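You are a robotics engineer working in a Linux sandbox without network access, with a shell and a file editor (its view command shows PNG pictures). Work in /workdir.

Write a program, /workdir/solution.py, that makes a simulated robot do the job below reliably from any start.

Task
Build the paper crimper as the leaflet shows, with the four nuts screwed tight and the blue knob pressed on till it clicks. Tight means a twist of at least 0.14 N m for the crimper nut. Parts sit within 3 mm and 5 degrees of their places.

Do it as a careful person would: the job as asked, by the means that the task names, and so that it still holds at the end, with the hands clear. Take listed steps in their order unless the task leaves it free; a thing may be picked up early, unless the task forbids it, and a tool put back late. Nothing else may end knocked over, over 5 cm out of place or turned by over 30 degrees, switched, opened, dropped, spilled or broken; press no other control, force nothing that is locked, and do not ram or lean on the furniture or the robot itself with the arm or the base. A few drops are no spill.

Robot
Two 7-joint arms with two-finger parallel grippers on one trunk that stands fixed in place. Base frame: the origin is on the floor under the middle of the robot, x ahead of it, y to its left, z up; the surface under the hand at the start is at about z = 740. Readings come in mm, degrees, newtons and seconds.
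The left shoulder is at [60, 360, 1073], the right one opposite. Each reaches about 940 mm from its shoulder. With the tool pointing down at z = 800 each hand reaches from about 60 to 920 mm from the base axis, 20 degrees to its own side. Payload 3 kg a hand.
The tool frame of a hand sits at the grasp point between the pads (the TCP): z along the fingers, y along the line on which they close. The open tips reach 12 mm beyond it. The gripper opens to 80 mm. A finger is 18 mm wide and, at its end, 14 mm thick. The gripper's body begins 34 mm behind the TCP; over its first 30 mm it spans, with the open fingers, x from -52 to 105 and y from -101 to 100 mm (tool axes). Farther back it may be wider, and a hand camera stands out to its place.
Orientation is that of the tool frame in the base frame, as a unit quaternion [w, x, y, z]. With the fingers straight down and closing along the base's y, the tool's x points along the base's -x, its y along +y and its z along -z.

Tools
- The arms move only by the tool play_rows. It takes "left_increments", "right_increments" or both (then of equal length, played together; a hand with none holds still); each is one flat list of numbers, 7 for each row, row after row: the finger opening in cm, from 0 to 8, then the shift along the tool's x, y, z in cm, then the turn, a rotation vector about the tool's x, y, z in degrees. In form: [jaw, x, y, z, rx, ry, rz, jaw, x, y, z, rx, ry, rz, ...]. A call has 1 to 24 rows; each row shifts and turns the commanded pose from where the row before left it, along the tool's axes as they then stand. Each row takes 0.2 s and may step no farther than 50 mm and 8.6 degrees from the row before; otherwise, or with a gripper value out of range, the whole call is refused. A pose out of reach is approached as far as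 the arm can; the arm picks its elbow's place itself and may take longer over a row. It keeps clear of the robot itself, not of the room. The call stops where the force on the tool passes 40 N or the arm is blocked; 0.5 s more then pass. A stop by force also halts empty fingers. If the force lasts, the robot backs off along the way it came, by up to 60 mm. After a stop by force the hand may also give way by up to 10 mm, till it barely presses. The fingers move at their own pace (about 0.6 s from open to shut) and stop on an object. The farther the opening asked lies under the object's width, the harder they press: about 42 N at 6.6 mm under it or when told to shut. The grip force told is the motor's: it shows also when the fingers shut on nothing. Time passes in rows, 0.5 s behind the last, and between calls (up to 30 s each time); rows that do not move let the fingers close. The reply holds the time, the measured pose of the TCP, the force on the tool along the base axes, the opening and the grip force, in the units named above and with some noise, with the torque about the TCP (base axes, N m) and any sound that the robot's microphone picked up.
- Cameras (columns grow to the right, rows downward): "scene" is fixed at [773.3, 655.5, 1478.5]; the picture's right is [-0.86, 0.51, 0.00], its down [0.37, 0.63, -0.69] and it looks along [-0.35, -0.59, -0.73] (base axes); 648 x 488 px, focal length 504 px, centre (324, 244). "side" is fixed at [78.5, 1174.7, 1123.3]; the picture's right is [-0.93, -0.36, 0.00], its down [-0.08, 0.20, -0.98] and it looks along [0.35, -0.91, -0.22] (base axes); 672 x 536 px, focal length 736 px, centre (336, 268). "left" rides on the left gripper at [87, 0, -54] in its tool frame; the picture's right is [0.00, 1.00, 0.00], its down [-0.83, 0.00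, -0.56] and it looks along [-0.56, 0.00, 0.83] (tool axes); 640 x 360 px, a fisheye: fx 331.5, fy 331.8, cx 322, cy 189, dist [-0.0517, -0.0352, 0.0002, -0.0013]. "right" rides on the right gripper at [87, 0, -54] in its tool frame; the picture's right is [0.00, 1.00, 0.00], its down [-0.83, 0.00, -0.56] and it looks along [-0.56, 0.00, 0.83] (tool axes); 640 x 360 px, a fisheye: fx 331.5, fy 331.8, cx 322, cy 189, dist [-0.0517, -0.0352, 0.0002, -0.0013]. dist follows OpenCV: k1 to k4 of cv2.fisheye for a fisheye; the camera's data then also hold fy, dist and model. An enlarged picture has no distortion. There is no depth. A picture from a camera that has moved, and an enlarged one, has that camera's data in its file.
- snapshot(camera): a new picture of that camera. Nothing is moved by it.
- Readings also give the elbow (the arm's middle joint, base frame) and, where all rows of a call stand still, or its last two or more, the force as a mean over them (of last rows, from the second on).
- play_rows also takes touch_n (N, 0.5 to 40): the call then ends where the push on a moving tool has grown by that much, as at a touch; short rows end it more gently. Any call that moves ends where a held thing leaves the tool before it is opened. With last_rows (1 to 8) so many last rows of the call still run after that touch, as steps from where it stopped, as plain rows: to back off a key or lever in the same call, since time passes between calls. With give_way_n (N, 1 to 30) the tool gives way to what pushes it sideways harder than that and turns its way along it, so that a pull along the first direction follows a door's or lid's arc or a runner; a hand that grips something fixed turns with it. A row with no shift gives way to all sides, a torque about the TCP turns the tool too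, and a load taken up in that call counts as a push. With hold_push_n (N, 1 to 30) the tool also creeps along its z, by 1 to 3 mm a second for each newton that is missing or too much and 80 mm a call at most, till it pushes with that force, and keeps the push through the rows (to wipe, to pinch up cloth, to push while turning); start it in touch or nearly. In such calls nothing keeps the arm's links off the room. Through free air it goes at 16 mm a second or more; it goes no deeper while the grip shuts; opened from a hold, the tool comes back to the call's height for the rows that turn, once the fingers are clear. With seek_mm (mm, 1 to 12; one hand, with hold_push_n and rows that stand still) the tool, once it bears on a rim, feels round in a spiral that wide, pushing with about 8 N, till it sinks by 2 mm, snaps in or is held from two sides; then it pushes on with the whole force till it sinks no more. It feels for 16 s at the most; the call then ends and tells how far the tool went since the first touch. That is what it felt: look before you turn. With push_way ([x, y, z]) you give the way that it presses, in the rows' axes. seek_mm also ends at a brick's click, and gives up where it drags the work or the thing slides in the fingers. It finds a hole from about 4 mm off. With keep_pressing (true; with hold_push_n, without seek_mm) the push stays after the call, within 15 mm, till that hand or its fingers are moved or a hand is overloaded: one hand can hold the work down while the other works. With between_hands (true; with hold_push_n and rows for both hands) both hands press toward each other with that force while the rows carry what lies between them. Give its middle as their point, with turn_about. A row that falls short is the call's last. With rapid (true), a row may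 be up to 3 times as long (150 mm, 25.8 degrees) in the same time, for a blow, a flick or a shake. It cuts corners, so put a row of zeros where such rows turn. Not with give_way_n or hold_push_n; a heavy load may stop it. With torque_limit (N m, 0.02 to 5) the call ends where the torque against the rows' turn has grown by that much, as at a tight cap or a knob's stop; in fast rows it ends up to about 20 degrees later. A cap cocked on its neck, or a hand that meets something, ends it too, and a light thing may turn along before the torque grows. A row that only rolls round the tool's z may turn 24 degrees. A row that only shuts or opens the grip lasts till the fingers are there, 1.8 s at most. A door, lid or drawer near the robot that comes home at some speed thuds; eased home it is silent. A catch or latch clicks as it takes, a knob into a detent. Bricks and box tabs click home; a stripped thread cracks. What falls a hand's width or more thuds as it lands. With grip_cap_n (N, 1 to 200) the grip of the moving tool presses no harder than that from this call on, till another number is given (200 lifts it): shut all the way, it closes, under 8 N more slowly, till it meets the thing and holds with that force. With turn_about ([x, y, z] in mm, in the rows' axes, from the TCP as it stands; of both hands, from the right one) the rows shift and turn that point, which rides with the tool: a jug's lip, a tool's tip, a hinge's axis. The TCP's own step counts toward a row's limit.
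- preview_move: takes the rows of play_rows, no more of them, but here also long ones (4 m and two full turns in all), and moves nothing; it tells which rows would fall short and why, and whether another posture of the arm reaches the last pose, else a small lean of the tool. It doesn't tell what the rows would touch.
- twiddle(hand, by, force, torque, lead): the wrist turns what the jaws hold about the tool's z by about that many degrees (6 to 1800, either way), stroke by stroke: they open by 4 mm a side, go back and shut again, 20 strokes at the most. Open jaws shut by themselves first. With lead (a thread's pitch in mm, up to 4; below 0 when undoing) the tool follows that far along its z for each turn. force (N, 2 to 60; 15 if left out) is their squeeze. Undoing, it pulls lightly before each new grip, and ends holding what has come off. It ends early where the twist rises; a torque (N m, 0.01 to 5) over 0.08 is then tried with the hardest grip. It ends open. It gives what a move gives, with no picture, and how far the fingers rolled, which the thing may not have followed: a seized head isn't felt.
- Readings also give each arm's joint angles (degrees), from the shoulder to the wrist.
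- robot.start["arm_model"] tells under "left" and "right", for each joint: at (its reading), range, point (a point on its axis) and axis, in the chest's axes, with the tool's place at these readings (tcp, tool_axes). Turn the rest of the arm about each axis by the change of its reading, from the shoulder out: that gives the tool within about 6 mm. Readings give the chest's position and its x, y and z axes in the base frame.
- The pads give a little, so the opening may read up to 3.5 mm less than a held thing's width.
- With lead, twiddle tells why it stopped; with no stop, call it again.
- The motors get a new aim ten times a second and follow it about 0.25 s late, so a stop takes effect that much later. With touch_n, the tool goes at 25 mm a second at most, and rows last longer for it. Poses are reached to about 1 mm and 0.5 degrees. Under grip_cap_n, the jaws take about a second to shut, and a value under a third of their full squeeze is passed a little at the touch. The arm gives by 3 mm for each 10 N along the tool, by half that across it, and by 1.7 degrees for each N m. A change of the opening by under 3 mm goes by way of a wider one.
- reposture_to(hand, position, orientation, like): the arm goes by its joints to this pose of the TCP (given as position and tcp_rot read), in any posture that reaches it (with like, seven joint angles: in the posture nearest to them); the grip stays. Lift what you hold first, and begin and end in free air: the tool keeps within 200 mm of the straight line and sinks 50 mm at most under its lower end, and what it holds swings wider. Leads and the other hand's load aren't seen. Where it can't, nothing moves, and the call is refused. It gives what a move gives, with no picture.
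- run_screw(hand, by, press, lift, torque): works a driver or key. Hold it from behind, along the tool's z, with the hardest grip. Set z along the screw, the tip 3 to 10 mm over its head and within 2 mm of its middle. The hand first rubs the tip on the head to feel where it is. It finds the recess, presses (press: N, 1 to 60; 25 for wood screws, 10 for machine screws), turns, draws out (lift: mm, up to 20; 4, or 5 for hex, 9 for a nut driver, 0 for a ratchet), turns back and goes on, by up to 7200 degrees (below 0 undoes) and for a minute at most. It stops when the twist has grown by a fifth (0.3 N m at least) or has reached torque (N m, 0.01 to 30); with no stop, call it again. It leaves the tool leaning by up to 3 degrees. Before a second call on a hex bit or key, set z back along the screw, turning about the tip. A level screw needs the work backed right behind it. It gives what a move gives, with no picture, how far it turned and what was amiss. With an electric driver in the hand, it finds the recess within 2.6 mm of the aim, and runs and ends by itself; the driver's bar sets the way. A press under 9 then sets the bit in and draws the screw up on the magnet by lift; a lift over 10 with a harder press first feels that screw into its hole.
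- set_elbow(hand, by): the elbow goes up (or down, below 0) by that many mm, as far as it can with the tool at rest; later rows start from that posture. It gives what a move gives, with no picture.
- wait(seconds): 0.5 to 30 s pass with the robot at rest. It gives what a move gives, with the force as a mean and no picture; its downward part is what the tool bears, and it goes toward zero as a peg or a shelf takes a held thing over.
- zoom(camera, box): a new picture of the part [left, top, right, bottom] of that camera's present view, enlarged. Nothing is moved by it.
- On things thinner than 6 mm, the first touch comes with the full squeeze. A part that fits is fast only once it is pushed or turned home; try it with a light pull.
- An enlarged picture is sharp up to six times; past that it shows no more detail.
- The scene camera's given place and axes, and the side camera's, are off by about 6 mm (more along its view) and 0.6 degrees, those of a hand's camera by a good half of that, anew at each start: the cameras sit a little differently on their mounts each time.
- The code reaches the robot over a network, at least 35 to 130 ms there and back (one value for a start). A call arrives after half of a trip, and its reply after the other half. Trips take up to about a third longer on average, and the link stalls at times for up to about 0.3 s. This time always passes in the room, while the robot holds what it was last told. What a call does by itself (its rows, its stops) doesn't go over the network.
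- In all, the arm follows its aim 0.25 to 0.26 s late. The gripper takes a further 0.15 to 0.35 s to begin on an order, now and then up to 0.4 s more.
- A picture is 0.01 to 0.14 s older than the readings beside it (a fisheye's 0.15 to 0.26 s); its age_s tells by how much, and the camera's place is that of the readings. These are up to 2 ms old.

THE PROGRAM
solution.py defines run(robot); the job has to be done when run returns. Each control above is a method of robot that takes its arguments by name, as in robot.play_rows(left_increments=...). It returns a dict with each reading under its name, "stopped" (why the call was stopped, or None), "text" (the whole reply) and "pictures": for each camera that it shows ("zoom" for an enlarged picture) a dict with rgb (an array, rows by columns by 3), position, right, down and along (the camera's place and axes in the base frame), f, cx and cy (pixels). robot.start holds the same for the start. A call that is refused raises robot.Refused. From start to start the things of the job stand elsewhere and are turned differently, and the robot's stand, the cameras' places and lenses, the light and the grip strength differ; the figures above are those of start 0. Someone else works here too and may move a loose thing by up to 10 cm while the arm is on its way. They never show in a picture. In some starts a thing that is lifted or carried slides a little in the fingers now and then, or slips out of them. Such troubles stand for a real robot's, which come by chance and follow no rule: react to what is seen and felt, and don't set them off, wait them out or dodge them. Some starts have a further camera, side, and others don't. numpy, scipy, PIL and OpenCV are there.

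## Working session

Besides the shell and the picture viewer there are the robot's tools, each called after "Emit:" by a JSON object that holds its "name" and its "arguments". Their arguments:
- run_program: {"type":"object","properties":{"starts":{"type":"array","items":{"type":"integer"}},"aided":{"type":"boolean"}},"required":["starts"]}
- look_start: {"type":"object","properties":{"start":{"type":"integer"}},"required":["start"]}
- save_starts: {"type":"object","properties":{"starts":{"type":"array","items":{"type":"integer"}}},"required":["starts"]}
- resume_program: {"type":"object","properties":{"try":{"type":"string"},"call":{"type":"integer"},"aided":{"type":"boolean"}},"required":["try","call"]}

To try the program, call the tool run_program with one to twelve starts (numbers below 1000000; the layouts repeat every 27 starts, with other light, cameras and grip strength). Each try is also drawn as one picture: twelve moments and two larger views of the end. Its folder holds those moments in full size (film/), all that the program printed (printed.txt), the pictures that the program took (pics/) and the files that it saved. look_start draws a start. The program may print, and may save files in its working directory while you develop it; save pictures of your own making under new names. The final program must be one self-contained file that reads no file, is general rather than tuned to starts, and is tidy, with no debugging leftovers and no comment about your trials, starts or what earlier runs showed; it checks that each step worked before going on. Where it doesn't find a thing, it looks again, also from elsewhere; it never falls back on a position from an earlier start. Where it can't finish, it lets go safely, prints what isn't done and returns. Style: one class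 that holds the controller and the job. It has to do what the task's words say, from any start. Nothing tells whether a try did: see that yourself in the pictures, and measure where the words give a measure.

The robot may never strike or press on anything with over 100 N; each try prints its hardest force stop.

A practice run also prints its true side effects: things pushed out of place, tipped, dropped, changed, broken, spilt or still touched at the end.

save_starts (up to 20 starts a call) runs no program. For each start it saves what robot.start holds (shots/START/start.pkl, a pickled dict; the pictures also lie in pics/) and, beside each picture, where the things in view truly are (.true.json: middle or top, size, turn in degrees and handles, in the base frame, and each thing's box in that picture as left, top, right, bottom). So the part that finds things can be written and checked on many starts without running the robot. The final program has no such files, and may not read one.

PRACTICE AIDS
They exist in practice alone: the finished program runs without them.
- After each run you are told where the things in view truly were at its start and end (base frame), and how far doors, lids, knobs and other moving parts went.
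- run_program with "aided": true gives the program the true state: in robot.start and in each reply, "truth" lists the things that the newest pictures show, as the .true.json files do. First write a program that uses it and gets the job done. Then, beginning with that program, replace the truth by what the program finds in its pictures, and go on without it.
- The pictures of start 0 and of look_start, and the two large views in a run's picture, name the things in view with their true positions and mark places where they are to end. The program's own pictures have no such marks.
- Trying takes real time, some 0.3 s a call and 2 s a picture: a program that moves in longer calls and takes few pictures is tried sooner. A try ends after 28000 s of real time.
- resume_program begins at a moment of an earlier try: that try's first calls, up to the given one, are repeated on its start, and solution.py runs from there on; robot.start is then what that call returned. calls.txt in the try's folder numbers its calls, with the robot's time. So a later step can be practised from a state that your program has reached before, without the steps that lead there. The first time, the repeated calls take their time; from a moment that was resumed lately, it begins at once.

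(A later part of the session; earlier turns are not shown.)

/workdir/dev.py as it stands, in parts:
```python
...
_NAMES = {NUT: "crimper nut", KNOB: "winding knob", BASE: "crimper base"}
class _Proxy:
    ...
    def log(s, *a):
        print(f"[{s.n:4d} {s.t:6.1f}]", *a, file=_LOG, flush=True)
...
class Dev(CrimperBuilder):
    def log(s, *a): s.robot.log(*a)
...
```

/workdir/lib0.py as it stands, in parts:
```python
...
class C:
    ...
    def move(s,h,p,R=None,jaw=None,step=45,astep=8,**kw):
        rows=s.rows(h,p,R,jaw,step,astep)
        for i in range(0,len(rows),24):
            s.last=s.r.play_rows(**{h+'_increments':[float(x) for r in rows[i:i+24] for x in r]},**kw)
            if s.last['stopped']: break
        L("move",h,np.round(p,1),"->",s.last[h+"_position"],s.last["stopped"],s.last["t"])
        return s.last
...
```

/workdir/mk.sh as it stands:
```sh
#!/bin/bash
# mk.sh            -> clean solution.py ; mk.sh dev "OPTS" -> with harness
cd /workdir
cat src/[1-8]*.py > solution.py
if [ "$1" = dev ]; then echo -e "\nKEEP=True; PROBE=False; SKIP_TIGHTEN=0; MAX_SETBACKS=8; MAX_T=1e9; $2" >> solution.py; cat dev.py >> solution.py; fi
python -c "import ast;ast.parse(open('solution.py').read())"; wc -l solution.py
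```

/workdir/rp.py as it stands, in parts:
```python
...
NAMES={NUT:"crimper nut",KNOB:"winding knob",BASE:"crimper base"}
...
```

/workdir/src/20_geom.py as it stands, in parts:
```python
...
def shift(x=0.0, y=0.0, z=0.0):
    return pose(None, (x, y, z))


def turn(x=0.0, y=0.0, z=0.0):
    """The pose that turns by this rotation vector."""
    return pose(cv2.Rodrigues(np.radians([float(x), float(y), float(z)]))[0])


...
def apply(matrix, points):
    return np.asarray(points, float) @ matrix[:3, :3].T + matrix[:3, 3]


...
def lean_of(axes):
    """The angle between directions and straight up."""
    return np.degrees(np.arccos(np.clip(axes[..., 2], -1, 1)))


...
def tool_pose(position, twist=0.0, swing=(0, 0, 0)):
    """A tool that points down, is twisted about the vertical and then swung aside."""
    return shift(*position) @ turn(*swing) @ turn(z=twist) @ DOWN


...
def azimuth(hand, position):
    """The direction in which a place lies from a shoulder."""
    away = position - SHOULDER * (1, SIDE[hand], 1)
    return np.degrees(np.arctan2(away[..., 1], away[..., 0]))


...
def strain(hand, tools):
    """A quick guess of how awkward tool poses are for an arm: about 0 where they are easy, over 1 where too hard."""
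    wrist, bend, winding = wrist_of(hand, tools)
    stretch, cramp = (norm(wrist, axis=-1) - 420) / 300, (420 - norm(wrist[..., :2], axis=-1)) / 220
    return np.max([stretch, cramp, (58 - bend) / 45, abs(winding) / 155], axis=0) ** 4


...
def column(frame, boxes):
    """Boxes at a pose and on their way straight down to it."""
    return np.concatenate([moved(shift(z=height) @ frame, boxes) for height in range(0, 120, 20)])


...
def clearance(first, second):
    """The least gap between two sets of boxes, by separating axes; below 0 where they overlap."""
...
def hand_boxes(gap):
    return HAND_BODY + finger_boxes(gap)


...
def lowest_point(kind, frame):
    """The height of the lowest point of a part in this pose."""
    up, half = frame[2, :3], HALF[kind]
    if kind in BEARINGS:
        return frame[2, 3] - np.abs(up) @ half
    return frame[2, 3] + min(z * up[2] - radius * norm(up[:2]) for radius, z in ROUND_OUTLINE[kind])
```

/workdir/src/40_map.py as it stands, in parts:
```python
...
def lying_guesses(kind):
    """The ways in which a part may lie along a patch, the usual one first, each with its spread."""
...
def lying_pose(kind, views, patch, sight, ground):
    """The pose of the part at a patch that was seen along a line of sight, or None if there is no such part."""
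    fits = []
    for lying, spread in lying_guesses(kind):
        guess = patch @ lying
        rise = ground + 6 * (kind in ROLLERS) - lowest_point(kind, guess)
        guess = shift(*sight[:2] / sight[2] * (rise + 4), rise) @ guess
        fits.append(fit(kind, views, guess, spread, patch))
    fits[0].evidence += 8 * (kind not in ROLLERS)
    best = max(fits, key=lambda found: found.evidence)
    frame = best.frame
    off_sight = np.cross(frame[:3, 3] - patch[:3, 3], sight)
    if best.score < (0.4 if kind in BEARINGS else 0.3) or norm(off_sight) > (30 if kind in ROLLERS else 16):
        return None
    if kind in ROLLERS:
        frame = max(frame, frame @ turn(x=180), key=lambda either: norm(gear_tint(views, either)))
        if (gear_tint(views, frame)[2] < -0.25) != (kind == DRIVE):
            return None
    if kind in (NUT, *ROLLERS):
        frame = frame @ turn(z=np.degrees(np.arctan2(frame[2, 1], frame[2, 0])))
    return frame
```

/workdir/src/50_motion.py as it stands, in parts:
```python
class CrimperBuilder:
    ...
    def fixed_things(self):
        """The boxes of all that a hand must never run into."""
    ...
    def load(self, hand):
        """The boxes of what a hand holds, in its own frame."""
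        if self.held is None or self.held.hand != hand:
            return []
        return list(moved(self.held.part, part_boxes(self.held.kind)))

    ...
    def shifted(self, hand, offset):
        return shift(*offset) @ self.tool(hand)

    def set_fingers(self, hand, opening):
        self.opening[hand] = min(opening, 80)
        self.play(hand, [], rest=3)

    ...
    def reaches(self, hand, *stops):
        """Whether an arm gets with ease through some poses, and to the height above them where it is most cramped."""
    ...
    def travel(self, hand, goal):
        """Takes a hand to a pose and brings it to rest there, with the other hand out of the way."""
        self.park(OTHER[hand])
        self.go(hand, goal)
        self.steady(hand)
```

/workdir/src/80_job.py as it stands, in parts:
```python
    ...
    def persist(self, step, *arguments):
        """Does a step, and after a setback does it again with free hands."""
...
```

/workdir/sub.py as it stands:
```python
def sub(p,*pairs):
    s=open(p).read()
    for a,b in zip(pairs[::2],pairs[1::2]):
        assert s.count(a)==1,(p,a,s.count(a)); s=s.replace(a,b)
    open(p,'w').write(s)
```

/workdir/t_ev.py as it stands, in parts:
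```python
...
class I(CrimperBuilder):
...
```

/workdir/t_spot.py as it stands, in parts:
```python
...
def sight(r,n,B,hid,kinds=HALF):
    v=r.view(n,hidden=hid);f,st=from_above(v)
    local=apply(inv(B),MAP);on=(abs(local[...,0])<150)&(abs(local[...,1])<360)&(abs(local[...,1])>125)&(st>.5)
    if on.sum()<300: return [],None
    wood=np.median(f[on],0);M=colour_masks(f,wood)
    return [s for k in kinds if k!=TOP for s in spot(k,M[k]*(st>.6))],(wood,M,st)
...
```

```bash
cd /workdir; cp -r src src_022; cat sub.py; python - <<'EOF'
from sub import sub
sub('src/40_map.py','''    fits = []
    for lying, spread in lying_guesses(kind):
        guess = patch @ lying
        rise = ground + 6 * (kind in ROLLERS) - lowest_point(kind, guess)
        guess = shift(*sight[:2] / sight[2] * (rise + 4), rise) @ guess
        fits.append(fit(kind, views, guess, spread, patch))
    fits[0].evidence += 8 * (kind not in ROLLERS)
    best = max(fits, key=lambda found: found.evidence)
    frame = best.frame
''','''    def best_of(guesses):
        fits = [fit(kind, views, guess, spread, patch) for guess, spread in guesses]
        for found in fits:
            found.evidence += 8 * (found.frame[2, 2] > 0.95)
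        return max(fits, key=lambda found: found.evidence)

    def grounded(guess):
        rise = ground + 6 * (kind in ROLLERS) - lowest_point(kind, guess)
        return shift(*sight[:2] / sight[2] * (rise + 4), rise) @ guess

    best = best_of((grounded(patch @ lying), spread) for lying, spread in lying_guesses(kind))
    if kind not in ROLLERS:
        # A wrong side may have won only because the search found it first, so all sides get a second chance.
        best = best_of((best.frame @ turn(x=roll), (2.5, 2.5, 2.5, 3, 3, 3)) for roll in (0, 90, 180, 270))
    frame = best.frame
''')
EOF
cat > t_ev4.py <<'EOF'
from t_ev import *
import rp, multiprocessing as mp
old={}
exec(''.join(open(f).read() for f in sorted(glob.glob('/workdir/src_022/[1-8]*.py'))),old)
def one(f):
    try: i=I(f)
    except Exception as e: return None
    m=i.m
    if m.kind in ROLLERS or m.kind not in KINDS: return None
    views=[v[0] for v in i.views]; rng=np.random.default_rng(1); res=[]
    c=[t for t in m.truth if t['name']==NAMES.get(m.kind,m.kind)]
    if not c: return None
    t=min(c,key=lambda t:norm(t['centre'][:2]-m.patch[:2,3]))
    if norm(t['centre'][:2]-m.patch[:2,3])>30: return None
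    for k in range(N):
        p=shift(*rng.uniform(-4,4,2).round(),0)@m.patch@turn(z=rng.choice([-12,0,0,12]))
        res.append([fn(m.kind,views,p,m.sight,m.ground) for fn in (old['lying_pose'],lying_pose)])
    ax=[r[j][:3,2] for r in res for j in (0,1) if r[j] is not None]
    if not ax: return f,m.kind,[(N,0),(N,0)],t
    sym=(lambda d:abs(d)) if m.kind==MIDDLE else (lambda d:d)
    ref=max(ax,key=lambda a:sum(sym(a@b)>.9 for b in ax))
    out=[(sum(r[j] is None for r in res),sum(r[j] is not None and (sym(r[j][:3,2]@ref)<.9 or norm(r[j][:3,3]-t['centre'])>3 or (abs(lean_of(r[j][:3,2])-t.get('tilt',0))>20 and abs(lean_of(-r[j][:3,2])-t.get('tilt',0))>20)) for r in res)) for j in (0,1)]
    return f,m.kind,out,t
KINDS=eval(sys.argv[1]); N=int(sys.argv[2])
fs=sorted(glob.glob('runs/*/i*.pkl'))[::int(sys.argv[3])]
with mp.Pool(2) as p: R=[r for r in p.map(one,fs,4) if r]
for k in KINDS:
    r=[x for x in R if x[1]==k]; print(k,len(r)*N,'old none/wrong',np.sum([x[2][0] for x in r],0),'new',np.sum([x[2][1] for x in r],0))
for x in R:
    if x[2][1]!=(0,0): print(x[0],x[1],x[2],x[3]['centre'],x[3].get('tilt'))
EOF
export OMP_NUM_THREADS=1; time python t_ev4.py "BEARINGS" 4 1
```

```text
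def sub(p,*pairs):
    s=open(p).read()
    for a,b in zip(pairs[::2],pairs[1::2]):
        assert s.count(a)==1,(p,a,s.count(a)); s=s.replace(a,b)
    open(p,'w').write(s)
lower bearing 392 old none/wrong [0 1] new [0 0]
middle bearing 416 old none/wrong [10  0] new [3 1]
bearing cap 380 old none/wrong [1 5] new [0 0]
runs/019_start44/i0631.pkl middle bearing [(3, np.int64(0)), (3, np.int64(0))] [647.0, -49.0, 774.0] 160
runs/019_start44/i0717.pkl middle bearing [(4, 0), (0, np.int64(1))] [647.0, -49.0, 774.0] 160
real	6m37.937s
user	12m49.433s
sys	0m3.257s
```

```bash
cd /workdir; sed -n '140,232p' src/20_geom.py; cat > stress.py <<'EOF'

class Stress(Dev):
    def insert(s, seat, frame):
        held, hand, rng = s.held, s.held.hand, s.rng
        s.log("RECOVERED", held.kind, s.drop_note); s.recovered += 1
        for _ in range(300):
            zone = rng.choice(ZONES)
            x, y = {"leaf": (rng.uniform(105, 150), rng.uniform(-230, 230)), "base": (rng.uniform(-90, 90), rng.uniform(-130, 130)), "any": (rng.uniform(-140, 140), rng.uniform(-330, 330))}[zone]
            p = apply(s.board, (x, y, rng.uniform(45, 130)))
            a = rng.uniform(0, 360); tilt = rng.uniform(0, 50)
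            tool = tool_pose(p, azimuth(hand, p) + rng.uniform(-110, 110), (tilt * np.cos(np.radians(a)), tilt * np.sin(np.radians(a)), 0))
            if strain(hand, tool) > .8 or tool[2, 0] < -.3: continue
            if held.kind in (KNOB, NUT) and lean_of((tool @ held.part)[:3, 2]) < 30: continue
            if clearance(column(tool, hand_boxes(held.width + 25) + s.load(hand)), s.fixed_things()) < 8: continue
            if s.reaches(hand, tool): break
        s.travel(hand, tool)
        s.held = None; s.set_fingers(hand, held.width + 20)
        s.move(hand, s.shifted(hand, 60 * Z), rest=8)
        s.drop_note = f"{zone} {p}"; s.log("DROPPED", held.kind, s.drop_note)
        s.tries = []
    def survey(s):
        super().survey()
        _pk.dump(dict(base=s.base, board=s.board, leaflet=s.leaflet, mount=s.mount, colour=s.board_colour, shots=s.wide[-6:], truth=s.robot.truth), open(f"s{s.robot.n:04d}.pkl", "wb"))
    def picture(s, hand, points=None):
        p = super().picture(hand, points)
        if points is None: s.wide = getattr(s, "wide", [])[-5:] + [s.shots[-1]]
        return p
    def build(s):
        s.rng = np.random.default_rng(int(s.robot.start["left_position"][0] * 10) + SEED); s.recovered = 0; s.drop_note = ""
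        s.persist(s.get_ready)
        kind = KINDS[s.rng.integers(len(KINDS))]
        seats = [x for x in s.seats if x.kind == kind]
        real = s.missing_kinds
        for trial in range(TRIALS):
            s.setbacks = 0
            try: s.persist(s.add_part, seats)
            except (RuntimeError, KeyboardInterrupt) as e:
                print("FAILED", kind, trial, e, [t["centre"] for t in s.robot.truth if t["name"] == _NAMES.get(kind, kind)]); s.held = None; break
            if _time.time() - _T0 > WALL: break
        print(kind, "recovered", s.recovered - 1, "board", s.board[:2, 3])

def run(robot):
    d = Stress(_Proxy(robot))
    try: d.build()
    except KeyboardInterrupt: print("dev stop")
    except Exception:
        d.log(_tb.format_exc()); print(_tb.format_exc()[-600:])
EOF
./mk.sh dev "MAX_SETBACKS=2; MAX_T=900; ZONES=['leaf','leaf','leaf','base','any']; KINDS=[KNOB]; TRIALS=9; WALL=780; SEED=0"; cat stress.py >> solution.py; python -c "import ast;ast.parse(open('solution.py').read())"; (OMP_NUM_THREADS=1 nohup python t_ev4.py "(NUT,KNOB)" 2 2 > ev4.txt 2>&1 &)
```

```text
    rows = np.r_[0, np.cumsum(lengths)]
    return postures[np.searchsorted(rows, np.linspace(0, rows[-1], int(rows[-1]) + 2))]


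def facing(point, distance, twist=0.0, swing=(0, 0, 0), ahead=34.0):
    """The tool pose whose camera sees a point from that far, so many degrees ahead of the tool's axis."""
    sight = MOUNT[:3, 3] + distance * np.array([-np.sin(np.radians(ahead)), 0, np.cos(np.radians(ahead))])
    return tool_pose(point, twist, swing) @ shift(*-sight)


def box(frame, low, high):
    """A box as a 4 x 4 array: its pose, with the half sizes in the last row."""
    low, high = np.array(low, float), np.array(high, float)
    result = frame @ shift(*(low + high) / 2)
    result[3, :3] = np.abs(high - low) / 2
    return result


def moved(frame, boxes):
    result = np.array(boxes).reshape(-1, 4, 4)
    result[:, :3] = frame[:3, :3] @ result[:, :3]
    result[:, :3, 3] += frame[:3, 3]
    return result


def column(frame, boxes):
    """Boxes at a pose and on their way straight down to it."""
    return np.concatenate([moved(shift(z=height) @ frame, boxes) for height in range(0, 120, 20)])


def corners(boxes):
    signs = np.array(list(product((-1, 1), repeat=3)))
    return np.array([(signs * b[3, :3]) @ b[:3, :3].T + b[:3, 3] for b in boxes])


def clearance(first, second):
    """The least gap between two sets of boxes, by separating axes; below 0 where they overlap."""
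    first, second = np.asarray(first), np.asarray(second)
    if not len(first) or not len(second):
        return np.inf
    spans = [np.einsum("nij,nj->ni", np.abs(b[:, :3, :3]), b[:, 3, :3]) for b in (first, second)]
    offsets = first[:, None, :3, 3] - second[None, :, :3, 3]
    rough = (np.abs(offsets) - spans[0][:, None] - spans[1][None]).max(2)
    i, j = np.nonzero(rough < 25)
    if not len(i):
        return rough.min()
    a, b = first[i, :3, :3].transpose(0, 2, 1), second[j, :3, :3].transpose(0, 2, 1)
    axes = unit(np.concatenate([a, b, np.cross(a[:, :, None], b[:, None]).reshape(-1, 9, 3)], 1))
    gaps = np.abs(axes @ offsets[i, j, :, None])[..., 0]
    for frames, halves in ((a, first[i, 3, :3]), (b, second[j, 3, :3])):
        gaps -= (np.abs(axes @ frames.transpose(0, 2, 1)) * halves[:, None]).sum(2)
    gaps[norm(axes, axis=2) < 0.5] = -np.inf
    return min(gaps.max(1).min(), 25)


HAND_BODY = [box(np.eye(4), (-21, -102, -60), (21, 102, -34)),
             box(np.eye(4), (-31, -104, -125), (31, 102, -60)),
             box(np.eye(4), (-53, -17, -85), (-28, 17, -44)),
             box(MOUNT, (-13, -14, -28), (13, 14, 0)),
             box(np.eye(4), (30, -6, -100), (80, 6, -68)),
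             box(np.eye(4), (-44, -92, -150), (44, 92, -108)),
             box(np.eye(4), (-46, -46, -270), (46, 46, -108))]

# The leaflet's frame lies on the table under the middle of its lower edge.
LEAFLET_SLOPE = turn(y=-65)
LEAFLET_FACE = [box(LEAFLET_SLOPE, (10, -220, -2), (300, 220, 0))]
LEAFLET_BODY = [box(LEAFLET_SLOPE, (0, -214, -20), (296, 214, 4)), box(np.eye(4), (80, -214, 0), (196, 214, 170))]


def finger_boxes(gap):
    return [box(np.eye(4), (-width, side * gap / 2, back), (width, side * (gap / 2 + thickness), front))
            for side in (1, -1) for width, thickness, back, front in
            ((9, 15, -9, 12), (10, 20, -14, -5), (10.5, 25, -34, -14))]


def hand_boxes(gap):
    return HAND_BODY + finger_boxes(gap)


def part_boxes(kind):
    half = np.array(HALF[kind], float)
    boxes = [box(np.eye(4), -half, half)]
    if kind in ROLLERS:
        boxes.append(box(np.eye(4), (-5, -5, SHAFT_ENDS[kind][0]), (5, 5, SHAFT_ENDS[kind][1])))
    return boxes


def lowest_point(kind, frame):
    """The height of the lowest point of a part in this pose."""
    up, half = frame[2, :3], HALF[kind]
    if kind in BEARINGS:
        return frame[2, 3] - np.abs(up) @ half
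    return frame[2, 3] + min(z * up[2] - radius * norm(up[:2]) for radius, z in ROUND_OUTLINE[kind])
1638 solution.py
```

Emit:
{"name": "run_program", "arguments": {"starts": [116,0,1,2,3,4,5,6,7,9,10,11], "aided": true}}

```text
start 116: the program ran to its end; ended at 263 s after 243 calls; force stops 0; side effects: none; picture: runs/024_start116/film.png
truly, at the start (base frame, mm): lower bearing middle [539.0, 336.0, 761.0], turned -105.0 degrees; lower bearing middle [515.0, 39.0, 761.0], turned -58.0 degrees; drive roller middle [538.0, -278.0, 768.0], turned -177.0 degrees; middle bearing middle [638.0, 321.0, 762.0], turned 158.0 degrees; middle bearing middle [767.0, 387.0, 753.0], turned 45.0 degrees; top roller middle [608.0, -265.0, 768.0], turned -179.0 degrees; bearing cap middle [515.0, 215.0, 757.0], turned 71.0 degrees; bearing cap middle [785.0, 91.0, 757.0], turned -179.0 degrees; crimper nut middle [516.0, 425.0, 747.0], turned 172.0 degrees; crimper nut middle [556.0, 112.0, 756.0], turned 168.0 degrees; crimper nut middle [654.0, 127.0, 756.0], turned -60.0 degrees; crimper nut middle [801.0, 255.0, 756.0], turned -171.0 degrees; winding knob middle [686.0, -288.0, 764.0], turned 140.0 degrees; crimper base middle [648.0, -30.0, 798.0], turned -90.0 degrees; paper crimper board middle [648.0, -30.0, 755.0], turned -90.0 degrees; paper crimper leaflet middle [908.0, -30.0, 873.0], turned -90.0 degrees
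truly, at the end (base frame, mm): lower bearing middle [539.0, 336.0, 761.0], turned -105.0 degrees; lower bearing middle [515.0, 39.0, 761.0], turned -58.0 degrees; drive roller middle [538.0, -278.0, 768.0], turned -178.0 degrees; middle bearing middle [638.0, 321.0, 762.0], turned 158.0 degrees; middle bearing middle [767.0, 387.0, 753.0], turned 45.0 degrees; top roller middle [608.0, -265.0, 768.0], turned -179.0 degrees; bearing cap middle [515.0, 215.0, 757.0], turned 71.0 degrees; bearing cap middle [786.0, 93.0, 757.0], turned -179.0 degrees; crimper nut middle [516.0, 425.0, 747.0], turned 172.0 degrees; crimper nut middle [556.0, 112.0, 756.0], turned 168.0 degrees; crimper nut middle [654.0, 127.0, 756.0], turned -60.0 degrees; crimper nut middle [801.0, 255.0, 756.0], turned -171.0 degrees; winding knob middle [777.0, 21.0, 766.0], turned 76.0 degrees; paper crimper leaflet middle [908.0, -30.0, 873.0], turned -90.0 degrees; crimper base middle [648.0, -30.0, 798.0], turned -90.0 degrees; paper crimper board middle [648.0, -30.0, 755.0], turned -90.0 degrees
FAILED knob 1  [[777.0, 21.0, 766.0]]
knob recovered 0 board [647.7 -29.9]

start 0: the program ran to its end; ended at 548 s after 479 calls; force stops 0; side effects: none; picture: runs/024_start0/film.png
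truly, at the start (base frame, mm): lower bearing middle [434.0, 193.0, 761.0], turned 70.0 degrees; lower bearing middle [582.0, 190.0, 761.0], turned 96.0 degrees; drive roller middle [438.0, -328.0, 768.0], turned -177.0 degrees; middle bearing middle [436.0, -31.0, 762.0], turned -120.0 degrees; middle bearing middle [365.0, 261.0, 753.0], turned 177.0 degrees; top roller middle [508.0, -315.0, 768.0], turned -179.0 degrees; bearing cap middle [427.0, 81.0, 757.0], turned 93.0 degrees; bearing cap middle [727.0, 335.0, 748.0], turned 130.0 degrees; crimper nut middle [658.0, 211.0, 756.0], turned -2.0 degrees; crimper nut middle [427.0, 311.0, 750.0], turned 7.0 degrees; crimper nut middle [549.0, 46.0, 756.0], turned -175.0 degrees; crimper nut middle [410.0, -94.0, 756.0], turned 179.0 degrees; winding knob middle [637.0, -202.0, 764.0], turned -59.0 degrees; crimper base middle [548.0, -80.0, 798.0], turned -90.0 degrees; paper crimper board middle [548.0, -80.0, 755.0], turned -90.0 degrees; paper crimper leaflet middle [810.0, -68.0, 873.0], turned -90.0 degrees
truly, at the end (base frame, mm): lower bearing middle [434.0, 193.0, 761.0], turned 70.0 degrees; lower bearing middle [582.0, 190.0, 761.0], turned 95.0 degrees; drive roller middle [438.0, -328.0, 768.0], turned -177.0 degrees; middle bearing middle [433.0, -29.0, 762.0], turned -121.0 degrees; middle bearing middle [365.0, 261.0, 753.0], turned 177.0 degrees; top roller middle [508.0, -315.0, 768.0], turned -179.0 degrees; bearing cap middle [427.0, 81.0, 757.0], turned 93.0 degrees; bearing cap middle [727.0, 335.0, 748.0], turned 130.0 degrees; crimper nut middle [658.0, 211.0, 756.0], turned -2.0 degrees; crimper nut middle [427.0, 311.0, 750.0], turned 7.0 degrees; crimper nut middle [549.0,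 47.0, 756.0], turned -176.0 degrees; crimper nut middle [410.0, -94.0, 756.0], turned 179.0 degrees; winding knob middle [480.0, -87.0, 766.0], turned -136.0 degrees; crimper base middle [548.0, -80.0, 798.0], turned -90.0 degrees; paper crimper board middle [548.0, -80.0, 755.0], turned -90.0 degrees; paper crimper leaflet middle [810.0, -68.0, 873.0], turned -90.0 degrees
knob recovered 4 board [548.1 -79.6]

start 1: the program ran to its end; ended at 383 s after 339 calls; force stops 0; side effects: none; picture: runs/024_start1/film.png
truly, at the start (base frame, mm): lower bearing middle [703.0, 328.0, 761.0], turned 113.0 degrees; lower bearing middle [434.0, -52.0, 761.0], turned -84.0 degrees; drive roller middle [438.0, -228.0, 768.0], turned -177.0 degrees; middle bearing middle [670.0, 196.0, 762.0], turned -16.0 degrees; middle bearing middle [448.0, 87.0, 762.0], turned 105.0 degrees; top roller middle [508.0, -215.0, 768.0], turned -179.0 degrees; bearing cap middle [416.0, 211.0, 757.0], turned -61.0 degrees; bearing cap middle [644.0, 467.0, 748.0], turned 97.0 degrees; crimper nut middle [417.0, 440.0, 747.0], turned 99.0 degrees; crimper nut middle [508.0, 341.0, 756.0], turned -135.0 degrees; crimper nut middle [420.0, 319.0, 756.0], turned 174.0 degrees; crimper nut middle [532.0, 419.0, 747.0], turned 79.0 degrees; winding knob middle [638.0, -61.0, 764.0], turned -49.0 degrees; paper crimper leaflet middle [814.0, 32.0, 873.0], turned -90.0 degrees; crimper base middle [548.0, 20.0, 798.0], turned -90.0 degrees; paper crimper board middle [548.0, 20.0, 755.0], turned -90.0 degrees
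truly, at the end (base frame, mm): lower bearing middle [703.0, 328.0, 761.0], turned 113.0 degrees; lower bearing middle [434.0, -52.0, 761.0], turned -84.0 degrees; drive roller middle [438.0, -228.0, 768.0], turned -177.0 degrees; middle bearing middle [670.0, 196.0, 762.0], turned -16.0 degrees; middle bearing middle [448.0, 87.0, 762.0], turned 105.0 degrees; top roller middle [508.0, -215.0, 768.0], turned -179.0 degrees; bearing cap middle [416.0, 211.0, 757.0], turned -61.0 degrees; bearing cap middle [644.0, 467.0, 748.0], turned 97.0 degrees; crimper nut middle [417.0, 440.0, 747.0], turned 99.0 degrees; crimper nut middle [508.0, 341.0, 756.0], turned -135.0 degrees; crimper nut middle [420.0, 319.0, 756.0], turned 174.0 degrees; crimper nut middle [532.0, 419.0, 747.0], turned 79.0 degrees; winding knob middle [447.0, 118.0, 766.0], turned -7.0 degrees; crimper base middle [548.0, 20.0, 798.0], turned -90.0 degrees; paper crimper board middle [548.0, 20.0, 755.0], turned -90.0 degrees; paper crimper leaflet middle [814.0, 32.0, 873.0], turned -90.0 degrees
FAILED knob 2  [[447.0, 118.0, 766.0]]
knob recovered 1 board [548.   19.7]

start 2: the program ran to its end; ended at 554 s after 478 calls; force stops 0; side effects: none; picture: runs/024_start2/film.png
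truly, at the start (base frame, mm): lower bearing middle [586.0, 166.0, 761.0], turned -118.0 degrees; lower bearing middle [440.0, 434.0, 752.0], turned 101.0 degrees; drive roller middle [388.0, -278.0, 768.0], turned -177.0 degrees; middle bearing middle [538.0, 439.0, 753.0], turned -118.0 degrees; middle bearing middle [607.0, 373.0, 753.0], turned -83.0 degrees; top roller middle [458.0, -265.0, 768.0], turned -179.0 degrees; bearing cap middle [370.0, 218.0, 757.0], turned 139.0 degrees; bearing cap middle [450.0, 177.0, 757.0], turned 167.0 degrees; crimper nut middle [500.0, 80.0, 756.0], turned -100.0 degrees; crimper nut middle [736.0, 233.0, 747.0], turned 1.0 degrees; crimper nut middle [628.0, -17.0, 756.0], turned 95.0 degrees; crimper nut middle [343.0, 27.0, 756.0], turned -137.0 degrees; winding knob middle [415.0, -72.0, 764.0], turned 85.0 degrees; crimper base middle [498.0, -30.0, 798.0], turned -90.0 degrees; paper crimper leaflet middle [758.0, -30.0, 873.0], turned -90.0 degrees; paper crimper board middle [498.0, -30.0, 755.0], turned -90.0 degrees
truly, at the end (base frame, mm): lower bearing middle [584.0, 162.0, 761.0], turned -124.0 degrees; lower bearing middle [440.0, 434.0, 752.0], turned 101.0 degrees; drive roller middle [388.0, -278.0, 768.0], turned -177.0 degrees; middle bearing middle [538.0, 439.0, 753.0], turned -118.0 degrees; middle bearing middle [607.0, 373.0, 753.0], turned -83.0 degrees; top roller middle [458.0, -265.0, 768.0], turned -179.0 degrees; bearing cap middle [374.0, 215.0, 757.0], turned 141.0 degrees; bearing cap middle [450.0, 177.0, 757.0], turned 167.0 degrees; crimper nut middle [500.0, 80.0, 756.0], turned -100.0 degrees; crimper nut middle [736.0, 233.0, 747.0], turned 1.0 degrees; crimper nut middle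 [628.0, -17.0, 756.0], turned 95.0 degrees; crimper nut middle [343.0, 27.0, 756.0], turned -137.0 degrees; winding knob middle [559.0, 66.0, 770.0], turned -147.0 degrees; paper crimper leaflet middle [758.0, -30.0, 873.0], turned -90.0 degrees; crimper base middle [498.0, -30.0, 798.0], turned -90.0 degrees; paper crimper board middle [498.0, -30.0, 755.0], turned -90.0 degrees
knob recovered 4 board [498.2 -29.8]

start 3: the program ran to its end; ended at 614 s after 527 calls; force stops 0; side effects: none; picture: runs/024_start3/film.png
truly, at the start (base frame, mm): lower bearing middle [358.0, 398.0, 752.0], turned -32.0 degrees; lower bearing middle [563.0, 60.0, 761.0], turned 142.0 degrees; drive roller middle [338.0, -278.0, 768.0], turned -177.0 degrees; middle bearing middle [256.0, 158.0, 748.0], turned 33.0 degrees; middle bearing middle [499.0, 343.0, 761.0], turned 178.0 degrees; top roller middle [408.0, -265.0, 768.0], turned -179.0 degrees; bearing cap middle [444.0, 413.0, 748.0], turned -21.0 degrees; bearing cap middle [456.0, 206.0, 757.0], turned -127.0 degrees; crimper nut middle [602.0, 336.0, 756.0], turned 74.0 degrees; crimper nut middle [326.0, 46.0, 756.0], turned 79.0 degrees; crimper nut middle [569.0, 210.0, 756.0], turned 135.0 degrees; crimper nut middle [341.0, 113.0, 756.0], turned -24.0 degrees; winding knob middle [568.0, -108.0, 764.0], turned -116.0 degrees; crimper base middle [448.0, -30.0, 798.0], turned -90.0 degrees; paper crimper board middle [448.0, -30.0, 755.0], turned -90.0 degrees; paper crimper leaflet middle [716.0, -33.0, 873.0], turned -89.0 degrees
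truly, at the end (base frame, mm): lower bearing middle [358.0, 398.0, 752.0], turned -32.0 degrees; lower bearing middle [563.0, 60.0, 761.0], turned 142.0 degrees; drive roller middle [338.0, -278.0, 768.0], turned -177.0 degrees; middle bearing middle [256.0, 158.0, 748.0], turned 33.0 degrees; middle bearing middle [499.0, 343.0, 761.0], turned 178.0 degrees; top roller middle [408.0, -265.0, 768.0], turned -179.0 degrees; bearing cap middle [444.0, 413.0, 748.0], turned -21.0 degrees; bearing cap middle [456.0, 206.0, 757.0], turned -127.0 degrees; crimper nut middle [602.0, 336.0, 756.0], turned 74.0 degrees; crimper nut middle [326.0, 46.0, 756.0], turned 79.0 degrees; crimper nut middle [568.0, 214.0, 756.0], turned 132.0 degrees; crimper nut middle [341.0, 113.0, 756.0], turned -24.0 degrees; winding knob middle [552.0, 0.0, 766.0], turned -121.0 degrees; paper crimper leaflet middle [716.0, -33.0, 873.0], turned -89.0 degrees; crimper base middle [448.0, -30.0, 798.0], turned -90.0 degrees; paper crimper board middle [448.0, -30.0, 755.0], turned -90.0 degrees
knob recovered 3 board [447.9 -29.7]

start 4: the program ran to its end; ended at 968 s after 834 calls; force stops 0; side effects: none; picture: runs/024_start4/film.png
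truly, at the start (base frame, mm): lower bearing middle [529.0, 121.0, 761.0], turned 95.0 degrees; lower bearing middle [700.0, 218.0, 761.0], turned -34.0 degrees; drive roller middle [438.0, -328.0, 768.0], turned -177.0 degrees; middle bearing middle [442.0, 73.0, 762.0], turned -117.0 degrees; middle bearing middle [605.0, 277.0, 762.0], turned -81.0 degrees; top roller middle [508.0, -315.0, 768.0], turned -179.0 degrees; bearing cap middle [760.0, 309.0, 748.0], turned 101.0 degrees; bearing cap middle [669.0, 6.0, 757.0], turned -155.0 degrees; crimper nut middle [363.0, 125.0, 747.0], turned -67.0 degrees; crimper nut middle [504.0, 64.0, 756.0], turned -62.0 degrees; crimper nut middle [377.0, 5.0, 747.0], turned -14.0 degrees; crimper nut middle [526.0, 281.0, 756.0], turned -8.0 degrees; winding knob middle [627.0, -318.0, 764.0], turned 50.0 degrees; crimper base middle [548.0, -80.0, 798.0], turned -90.0 degrees; paper crimper board middle [548.0, -80.0, 755.0], turned -90.0 degrees; paper crimper leaflet middle [808.0, -80.0, 873.0], turned -90.0 degrees
truly, at the end (base frame, mm): lower bearing middle [529.0, 121.0, 761.0], turned 95.0 degrees; lower bearing middle [700.0, 218.0, 761.0], turned -34.0 degrees; drive roller middle [438.0, -328.0, 768.0], turned -178.0 degrees; middle bearing middle [442.0, 73.0, 762.0], turned -117.0 degrees; middle bearing middle [605.0, 277.0, 762.0], turned -80.0 degrees; top roller middle [508.0, -315.0, 768.0], turned -179.0 degrees; bearing cap middle [760.0, 309.0, 748.0], turned 101.0 degrees; bearing cap middle [669.0, 6.0, 757.0], turned -155.0 degrees; crimper nut middle [363.0, 125.0, 747.0], turned -67.0 degrees; crimper nut middle [504.0, 64.0, 756.0], turned -62.0 degrees; crimper nut middle [377.0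, 5.0, 747.0], turned -14.0 degrees; crimper nut middle [526.0, 281.0, 756.0], turned -8.0 degrees; winding knob middle [694.0, 131.0, 766.0], turned -157.0 degrees; crimper base middle [548.0, -80.0, 798.0], turned -90.0 degrees; paper crimper board middle [548.0, -80.0, 755.0], turned -90.0 degrees; paper crimper leaflet middle [808.0, -80.0, 873.0], turned -90.0 degrees
FAILED knob 5  [[694.0, 131.0, 766.0]]
knob recovered 4 board [548.3 -80.4]

start 5: the program ran to its end; ended at 556 s after 521 calls; force stops 0; side effects: none; picture: runs/024_start5/film.png
truly, at the start (base frame, mm): lower bearing middle [375.0, 308.0, 752.0], turned -28.0 degrees; lower bearing middle [594.0, 326.0, 748.0], turned 106.0 degrees; drive roller middle [438.0, -328.0, 768.0], turned -178.0 degrees; middle bearing middle [408.0, 7.0, 762.0], turned 148.0 degrees; middle bearing middle [591.0, 141.0, 762.0], turned -51.0 degrees; top roller middle [508.0, -315.0, 768.0], turned -179.0 degrees; bearing cap middle [556.0, 55.0, 757.0], turned 111.0 degrees; bearing cap middle [495.0, 358.0, 748.0], turned 53.0 degrees; crimper nut middle [509.0, 193.0, 756.0], turned 101.0 degrees; crimper nut middle [689.0, 272.0, 756.0], turned 164.0 degrees; crimper nut middle [452.0, 219.0, 756.0], turned 75.0 degrees; crimper nut middle [673.0, 175.0, 756.0], turned 96.0 degrees; winding knob middle [432.0, -175.0, 764.0], turned -49.0 degrees; paper crimper leaflet middle [815.0, -41.0, 873.0], turned -90.0 degrees; crimper base middle [548.0, -80.0, 798.0], turned -90.0 degrees; paper crimper board middle [548.0, -80.0, 755.0], turned -90.0 degrees
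truly, at the end (base frame, mm): lower bearing middle [375.0, 308.0, 752.0], turned -28.0 degrees; lower bearing middle [594.0, 326.0, 748.0], turned 106.0 degrees; drive roller middle [438.0, -328.0, 768.0], turned -178.0 degrees; middle bearing middle [408.0, 7.0, 762.0], turned 148.0 degrees; middle bearing middle [591.0, 141.0, 762.0], turned -51.0 degrees; top roller middle [508.0, -315.0, 768.0], turned -179.0 degrees; bearing cap middle [556.0, 55.0, 757.0], turned 111.0 degrees; bearing cap middle [495.0, 358.0, 748.0], turned 53.0 degrees; crimper nut middle [509.0, 193.0, 756.0], turned 101.0 degrees; crimper nut middle [689.0, 272.0, 756.0], turned 164.0 degrees; crimper nut middle [452.0, 219.0, 756.0], turned 75.0 degrees; crimper nut middle [673.0, 175.0, 756.0], turned 96.0 degrees; winding knob middle [702.0, -29.0, 769.0], turned -42.0 degrees; crimper base middle [548.0, -80.0, 798.0], turned -90.0 degrees; paper crimper board middle [548.0, -80.0, 755.0], turned -90.0 degrees; paper crimper leaflet middle [815.0, -41.0, 873.0], turned -90.0 degrees
FAILED knob 2  [[702.0, -29.0, 769.0]]
knob recovered 1 board [548.  -80.3]

start 6: the program ran to its end; ended at 792 s after 715 calls; force stops 0; side effects: crimper knob on the floor; picture: runs/024_start6/film.png
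truly, at the start (base frame, mm): lower bearing middle [677.0, 200.0, 759.0], turned 49.0 degrees; lower bearing middle [734.0, 12.0, 761.0], turned 10.0 degrees; drive roller middle [488.0, -428.0, 768.0], turned -178.0 degrees; middle bearing middle [566.0, 171.0, 762.0], turned -41.0 degrees; middle bearing middle [501.0, -94.0, 762.0], turned 92.0 degrees; top roller middle [558.0, -415.0, 768.0], turned -179.0 degrees; bearing cap middle [705.0, -73.0, 757.0], turned -104.0 degrees; bearing cap middle [508.0, -10.0, 757.0], turned -90.0 degrees; crimper nut middle [507.0, 170.0, 756.0], turned 14.0 degrees; crimper nut middle [636.0, 84.0, 756.0], turned 116.0 degrees; crimper nut middle [414.0, -109.0, 747.0], turned 102.0 degrees; crimper nut middle [502.0, 234.0, 747.0], turned 51.0 degrees; winding knob middle [485.0, -250.0, 764.0], turned 100.0 degrees; crimper base middle [598.0, -180.0, 798.0], turned -90.0 degrees; paper crimper board middle [598.0, -180.0, 755.0], turned -90.0 degrees; paper crimper leaflet middle [866.0, -217.0, 873.0], turned -90.0 degrees
truly, at the end (base frame, mm): lower bearing middle [677.0, 200.0, 759.0], turned 49.0 degrees; lower bearing middle [734.0, 12.0, 761.0], turned 10.0 degrees; drive roller middle [488.0, -428.0, 768.0], turned -178.0 degrees; middle bearing middle [566.0, 171.0, 762.0], turned -41.0 degrees; middle bearing middle [501.0, -94.0, 762.0], turned 92.0 degrees; top roller middle [558.0, -415.0, 768.0], turned -179.0 degrees; bearing cap middle [705.0, -73.0, 757.0], turned -104.0 degrees; bearing cap middle [508.0, -10.0, 757.0], turned -90.0 degrees; crimper nut middle [507.0, 170.0, 756.0], turned 14.0 degrees; crimper nut middle [636.0, 84.0, 756.0], turned 116.0 degrees; crimper nut middle [414.0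, -109.0, 747.0], turned 102.0 degrees; crimper nut middle [502.0, 234.0, 747.0], turned 51.0 degrees; winding knob middle [281.0, -116.0, 15.0], turned 118.0 degrees; crimper base middle [598.0, -180.0, 798.0], turned -90.0 degrees; paper crimper board middle [598.0, -180.0, 755.0], turned -90.0 degrees; paper crimper leaflet middle [866.0, -217.0, 873.0], turned -90.0 degrees
FAILED knob 6  [[281.0, -116.0, 15.0]]
knob recovered 5 board [ 598.4 -179.8]

start 7: the program ran to its end; ended at 647 s after 531 calls; force stops 0; side effects: none; picture: runs/024_start7/film.png
truly, at the start (base frame, mm): lower bearing middle [445.0, 127.0, 761.0], turned -61.0 degrees; lower bearing middle [317.0, -106.0, 761.0], turned 64.0 degrees; drive roller middle [338.0, -278.0, 768.0], turned -177.0 degrees; middle bearing middle [384.0, 257.0, 762.0], turned -77.0 degrees; middle bearing middle [309.0, 178.0, 762.0], turned 23.0 degrees; top roller middle [408.0, -265.0, 768.0], turned -179.0 degrees; bearing cap middle [314.0, 10.0, 757.0], turned -109.0 degrees; bearing cap middle [537.0, 67.0, 757.0], turned -153.0 degrees; crimper nut middle [514.0, 412.0, 747.0], turned 83.0 degrees; crimper nut middle [266.0, 87.0, 747.0], turned -103.0 degrees; crimper nut middle [383.0, 349.0, 750.0], turned -122.0 degrees; crimper nut middle [466.0, -150.0, 756.0], turned 99.0 degrees; winding knob middle [557.0, -17.0, 764.0], turned 166.0 degrees; paper crimper leaflet middle [716.0, -51.0, 873.0], turned -88.0 degrees; crimper base middle [448.0, -30.0, 798.0], turned -90.0 degrees; paper crimper board middle [448.0, -30.0, 755.0], turned -90.0 degrees
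truly, at the end (base frame, mm): lower bearing middle [445.0, 127.0, 761.0], turned -61.0 degrees; lower bearing middle [317.0, -106.0, 761.0], turned 64.0 degrees; drive roller middle [338.0, -278.0, 768.0], turned -177.0 degrees; middle bearing middle [384.0, 257.0, 762.0], turned -77.0 degrees; middle bearing middle [309.0, 178.0, 762.0], turned 23.0 degrees; top roller middle [408.0, -265.0, 768.0], turned -179.0 degrees; bearing cap middle [314.0, 10.0, 757.0], turned -109.0 degrees; bearing cap middle [537.0, 67.0, 757.0], turned -153.0 degrees; crimper nut middle [514.0, 412.0, 747.0], turned 83.0 degrees; crimper nut middle [266.0, 87.0, 747.0], turned -103.0 degrees; crimper nut middle [383.0, 349.0, 750.0], turned -122.0 degrees; crimper nut middle [466.0, -150.0, 756.0], turned 99.0 degrees; winding knob middle [615.0, -37.0, 769.0], turned 57.0 degrees; crimper base middle [448.0, -30.0, 798.0], turned -90.0 degrees; paper crimper board middle [448.0, -30.0, 755.0], turned -90.0 degrees; paper crimper leaflet middle [716.0, -51.0, 873.0], turned -88.0 degrees
FAILED knob 3  [[615.0, -37.0, 769.0]]
knob recovered 2 board [448.3 -30.3]

start 9: the program ran to its end; ended at 541 s after 454 calls; force stops 0; side effects: none; picture: runs/024_start9/film.png
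truly, at the start (base frame, mm): lower bearing middle [465.0, 239.0, 752.0], turned 138.0 degrees; lower bearing middle [380.0, -107.0, 761.0], turned 179.0 degrees; drive roller middle [388.0, -428.0, 768.0], turned -177.0 degrees; middle bearing middle [384.0, -6.0, 762.0], turned -38.0 degrees; middle bearing middle [549.0, 99.0, 762.0], turned -78.0 degrees; top roller middle [458.0, -415.0, 768.0], turned -179.0 degrees; bearing cap middle [490.0, -2.0, 757.0], turned -103.0 degrees; bearing cap middle [394.0, 265.0, 748.0], turned 32.0 degrees; crimper nut middle [627.0, -141.0, 756.0], turned 150.0 degrees; crimper nut middle [326.0, 230.0, 747.0], turned -15.0 degrees; crimper nut middle [346.0, 141.0, 756.0], turned -88.0 degrees; crimper nut middle [393.0, 114.0, 756.0], turned -144.0 degrees; winding knob middle [511.0, -419.0, 764.0], turned -168.0 degrees; crimper base middle [498.0, -180.0, 798.0], turned -90.0 degrees; paper crimper board middle [498.0, -180.0, 755.0], turned -90.0 degrees; paper crimper leaflet middle [764.0, -210.0, 873.0], turned -92.0 degrees
truly, at the end (base frame, mm): lower bearing middle [465.0, 239.0, 752.0], turned 138.0 degrees; lower bearing middle [380.0, -104.0, 761.0], turned 180.0 degrees; drive roller middle [388.0, -428.0, 768.0], turned -177.0 degrees; middle bearing middle [384.0, -6.0, 762.0], turned -38.0 degrees; middle bearing middle [549.0, 99.0, 762.0], turned -78.0 degrees; top roller middle [458.0, -415.0, 768.0], turned -179.0 degrees; bearing cap middle [490.0, -2.0, 757.0], turned -103.0 degrees; bearing cap middle [394.0, 265.0, 748.0], turned 32.0 degrees; crimper nut middle [627.0, -142.0, 756.0], turned 151.0 degrees; crimper nut middle [326.0, 230.0, 747.0], turned -15.0 degrees; crimper nut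 middle [346.0, 141.0, 756.0], turned -88.0 degrees; crimper nut middle [393.0, 114.0, 756.0], turned -144.0 degrees; winding knob middle [401.0, -300.0, 766.0], turned -52.0 degrees; crimper base middle [498.0, -180.0, 798.0], turned -90.0 degrees; paper crimper board middle [498.0, -180.0, 755.0], turned -90.0 degrees; paper crimper leaflet middle [764.0, -210.0, 873.0], turned -92.0 degrees
knob recovered 4 board [ 497.2 -179.9]

start 10: the program ran to its end; ended at 595 s after 531 calls; force stops 0; side effects: none; picture: runs/024_start10/film.png
truly, at the start (base frame, mm): lower bearing middle [305.0, 282.0, 761.0], turned -43.0 degrees; lower bearing middle [350.0, 393.0, 752.0], turned 85.0 degrees; drive roller middle [338.0, -278.0, 768.0], turned -177.0 degrees; middle bearing middle [631.0, 252.0, 748.0], turned -159.0 degrees; middle bearing middle [504.0, 120.0, 762.0], turned 73.0 degrees; top roller middle [408.0, -265.0, 768.0], turned -179.0 degrees; bearing cap middle [310.0, 29.0, 757.0], turned -32.0 degrees; bearing cap middle [435.0, 360.0, 754.0], turned -140.0 degrees; crimper nut middle [422.0, 95.0, 756.0], turned 90.0 degrees; crimper nut middle [582.0, 371.0, 747.0], turned 51.0 degrees; crimper nut middle [362.0, -80.0, 756.0], turned 165.0 degrees; crimper nut middle [569.0, 17.0, 756.0], turned 157.0 degrees; winding knob middle [570.0, -90.0, 764.0], turned 4.0 degrees; crimper base middle [448.0, -30.0, 798.0], turned -90.0 degrees; paper crimper board middle [448.0, -30.0, 755.0], turned -90.0 degrees; paper crimper leaflet middle [713.0, -62.0, 873.0], turned -89.0 degrees
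truly, at the end (base frame, mm): lower bearing middle [305.0, 282.0, 761.0], turned -43.0 degrees; lower bearing middle [350.0, 393.0, 752.0], turned 85.0 degrees; drive roller middle [339.0, -279.0, 768.0], turned -180.0 degrees; middle bearing middle [631.0, 252.0, 748.0], turned -27.0 degrees; middle bearing middle [504.0, 120.0, 762.0], turned 73.0 degrees; top roller middle [408.0, -265.0, 768.0], turned -179.0 degrees; bearing cap middle [310.0, 29.0, 757.0], turned -32.0 degrees; bearing cap middle [435.0, 360.0, 754.0], turned -140.0 degrees; crimper nut middle [422.0, 95.0, 756.0], turned 90.0 degrees; crimper nut middle [582.0, 371.0, 747.0], turned 51.0 degrees; crimper nut middle [362.0, -80.0, 756.0], turned 165.0 degrees; crimper nut middle [569.0, 17.0, 756.0], turned 157.0 degrees; winding knob middle [556.0, -119.0, 766.0], turned 131.0 degrees; paper crimper leaflet middle [713.0, -62.0, 873.0], turned -89.0 degrees; crimper base middle [448.0, -30.0, 798.0], turned -90.0 degrees; paper crimper board middle [448.0, -30.0, 755.0], turned -90.0 degrees
FAILED knob 1  [[556.0, -119.0, 766.0]]
knob recovered 0 board [448.1 -30.2]

start 11: the program ran to its end; ended at 841 s after 746 calls; force stops 0; side effects: none; picture: runs/024_start11/film.png
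truly, at the start (base frame, mm): lower bearing middle [277.0, 40.0, 758.0], turned 31.0 degrees; lower bearing middle [370.0, 217.0, 761.0], turned -83.0 degrees; drive roller middle [338.0, -328.0, 768.0], turned -177.0 degrees; middle bearing middle [261.0, -111.0, 753.0], turned 172.0 degrees; middle bearing middle [357.0, -1.0, 762.0], turned 176.0 degrees; top roller middle [408.0, -315.0, 768.0], turned -179.0 degrees; bearing cap middle [305.0, 321.0, 748.0], turned 119.0 degrees; bearing cap middle [429.0, 329.0, 748.0], turned -132.0 degrees; crimper nut middle [579.0, 165.0, 756.0], turned 133.0 degrees; crimper nut middle [480.0, 201.0, 756.0], turned -69.0 degrees; crimper nut middle [531.0, -32.0, 756.0], turned 115.0 degrees; crimper nut middle [506.0, 388.0, 747.0], turned -164.0 degrees; winding knob middle [353.0, -202.0, 764.0], turned -162.0 degrees; paper crimper leaflet middle [708.0, -80.0, 873.0], turned -90.0 degrees; crimper base middle [448.0, -80.0, 798.0], turned -90.0 degrees; paper crimper board middle [448.0, -80.0, 755.0], turned -90.0 degrees
truly, at the end (base frame, mm): lower bearing middle [277.0, 40.0, 758.0], turned 31.0 degrees; lower bearing middle [370.0, 217.0, 761.0], turned -82.0 degrees; drive roller middle [338.0, -328.0, 768.0], turned -177.0 degrees; middle bearing middle [261.0, -111.0, 753.0], turned 172.0 degrees; middle bearing middle [357.0, -1.0, 762.0], turned 176.0 degrees; top roller middle [408.0, -315.0, 768.0], turned -179.0 degrees; bearing cap middle [305.0, 321.0, 748.0], turned 119.0 degrees; bearing cap middle [429.0, 329.0, 748.0], turned -132.0 degrees; crimper nut middle [579.0, 165.0, 756.0], turned 133.0 degrees; crimper nut middle [480.0, 201.0, 756.0], turned -69.0 degrees; crimper nut middle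 [531.0, -32.0, 756.0], turned 115.0 degrees; crimper nut middle [506.0, 388.0, 747.0], turned -164.0 degrees; winding knob middle [575.0, 53.0, 766.0], turned 34.0 degrees; crimper base middle [448.0, -80.0, 798.0], turned -90.0 degrees; paper crimper board middle [448.0, -80.0, 755.0], turned -90.0 degrees; paper crimper leaflet middle [708.0, -80.0, 873.0], turned -90.0 degrees
FAILED knob 1  [[575.0, 53.0, 766.0]]
knob recovered 0 board [447.5 -80.4]
```

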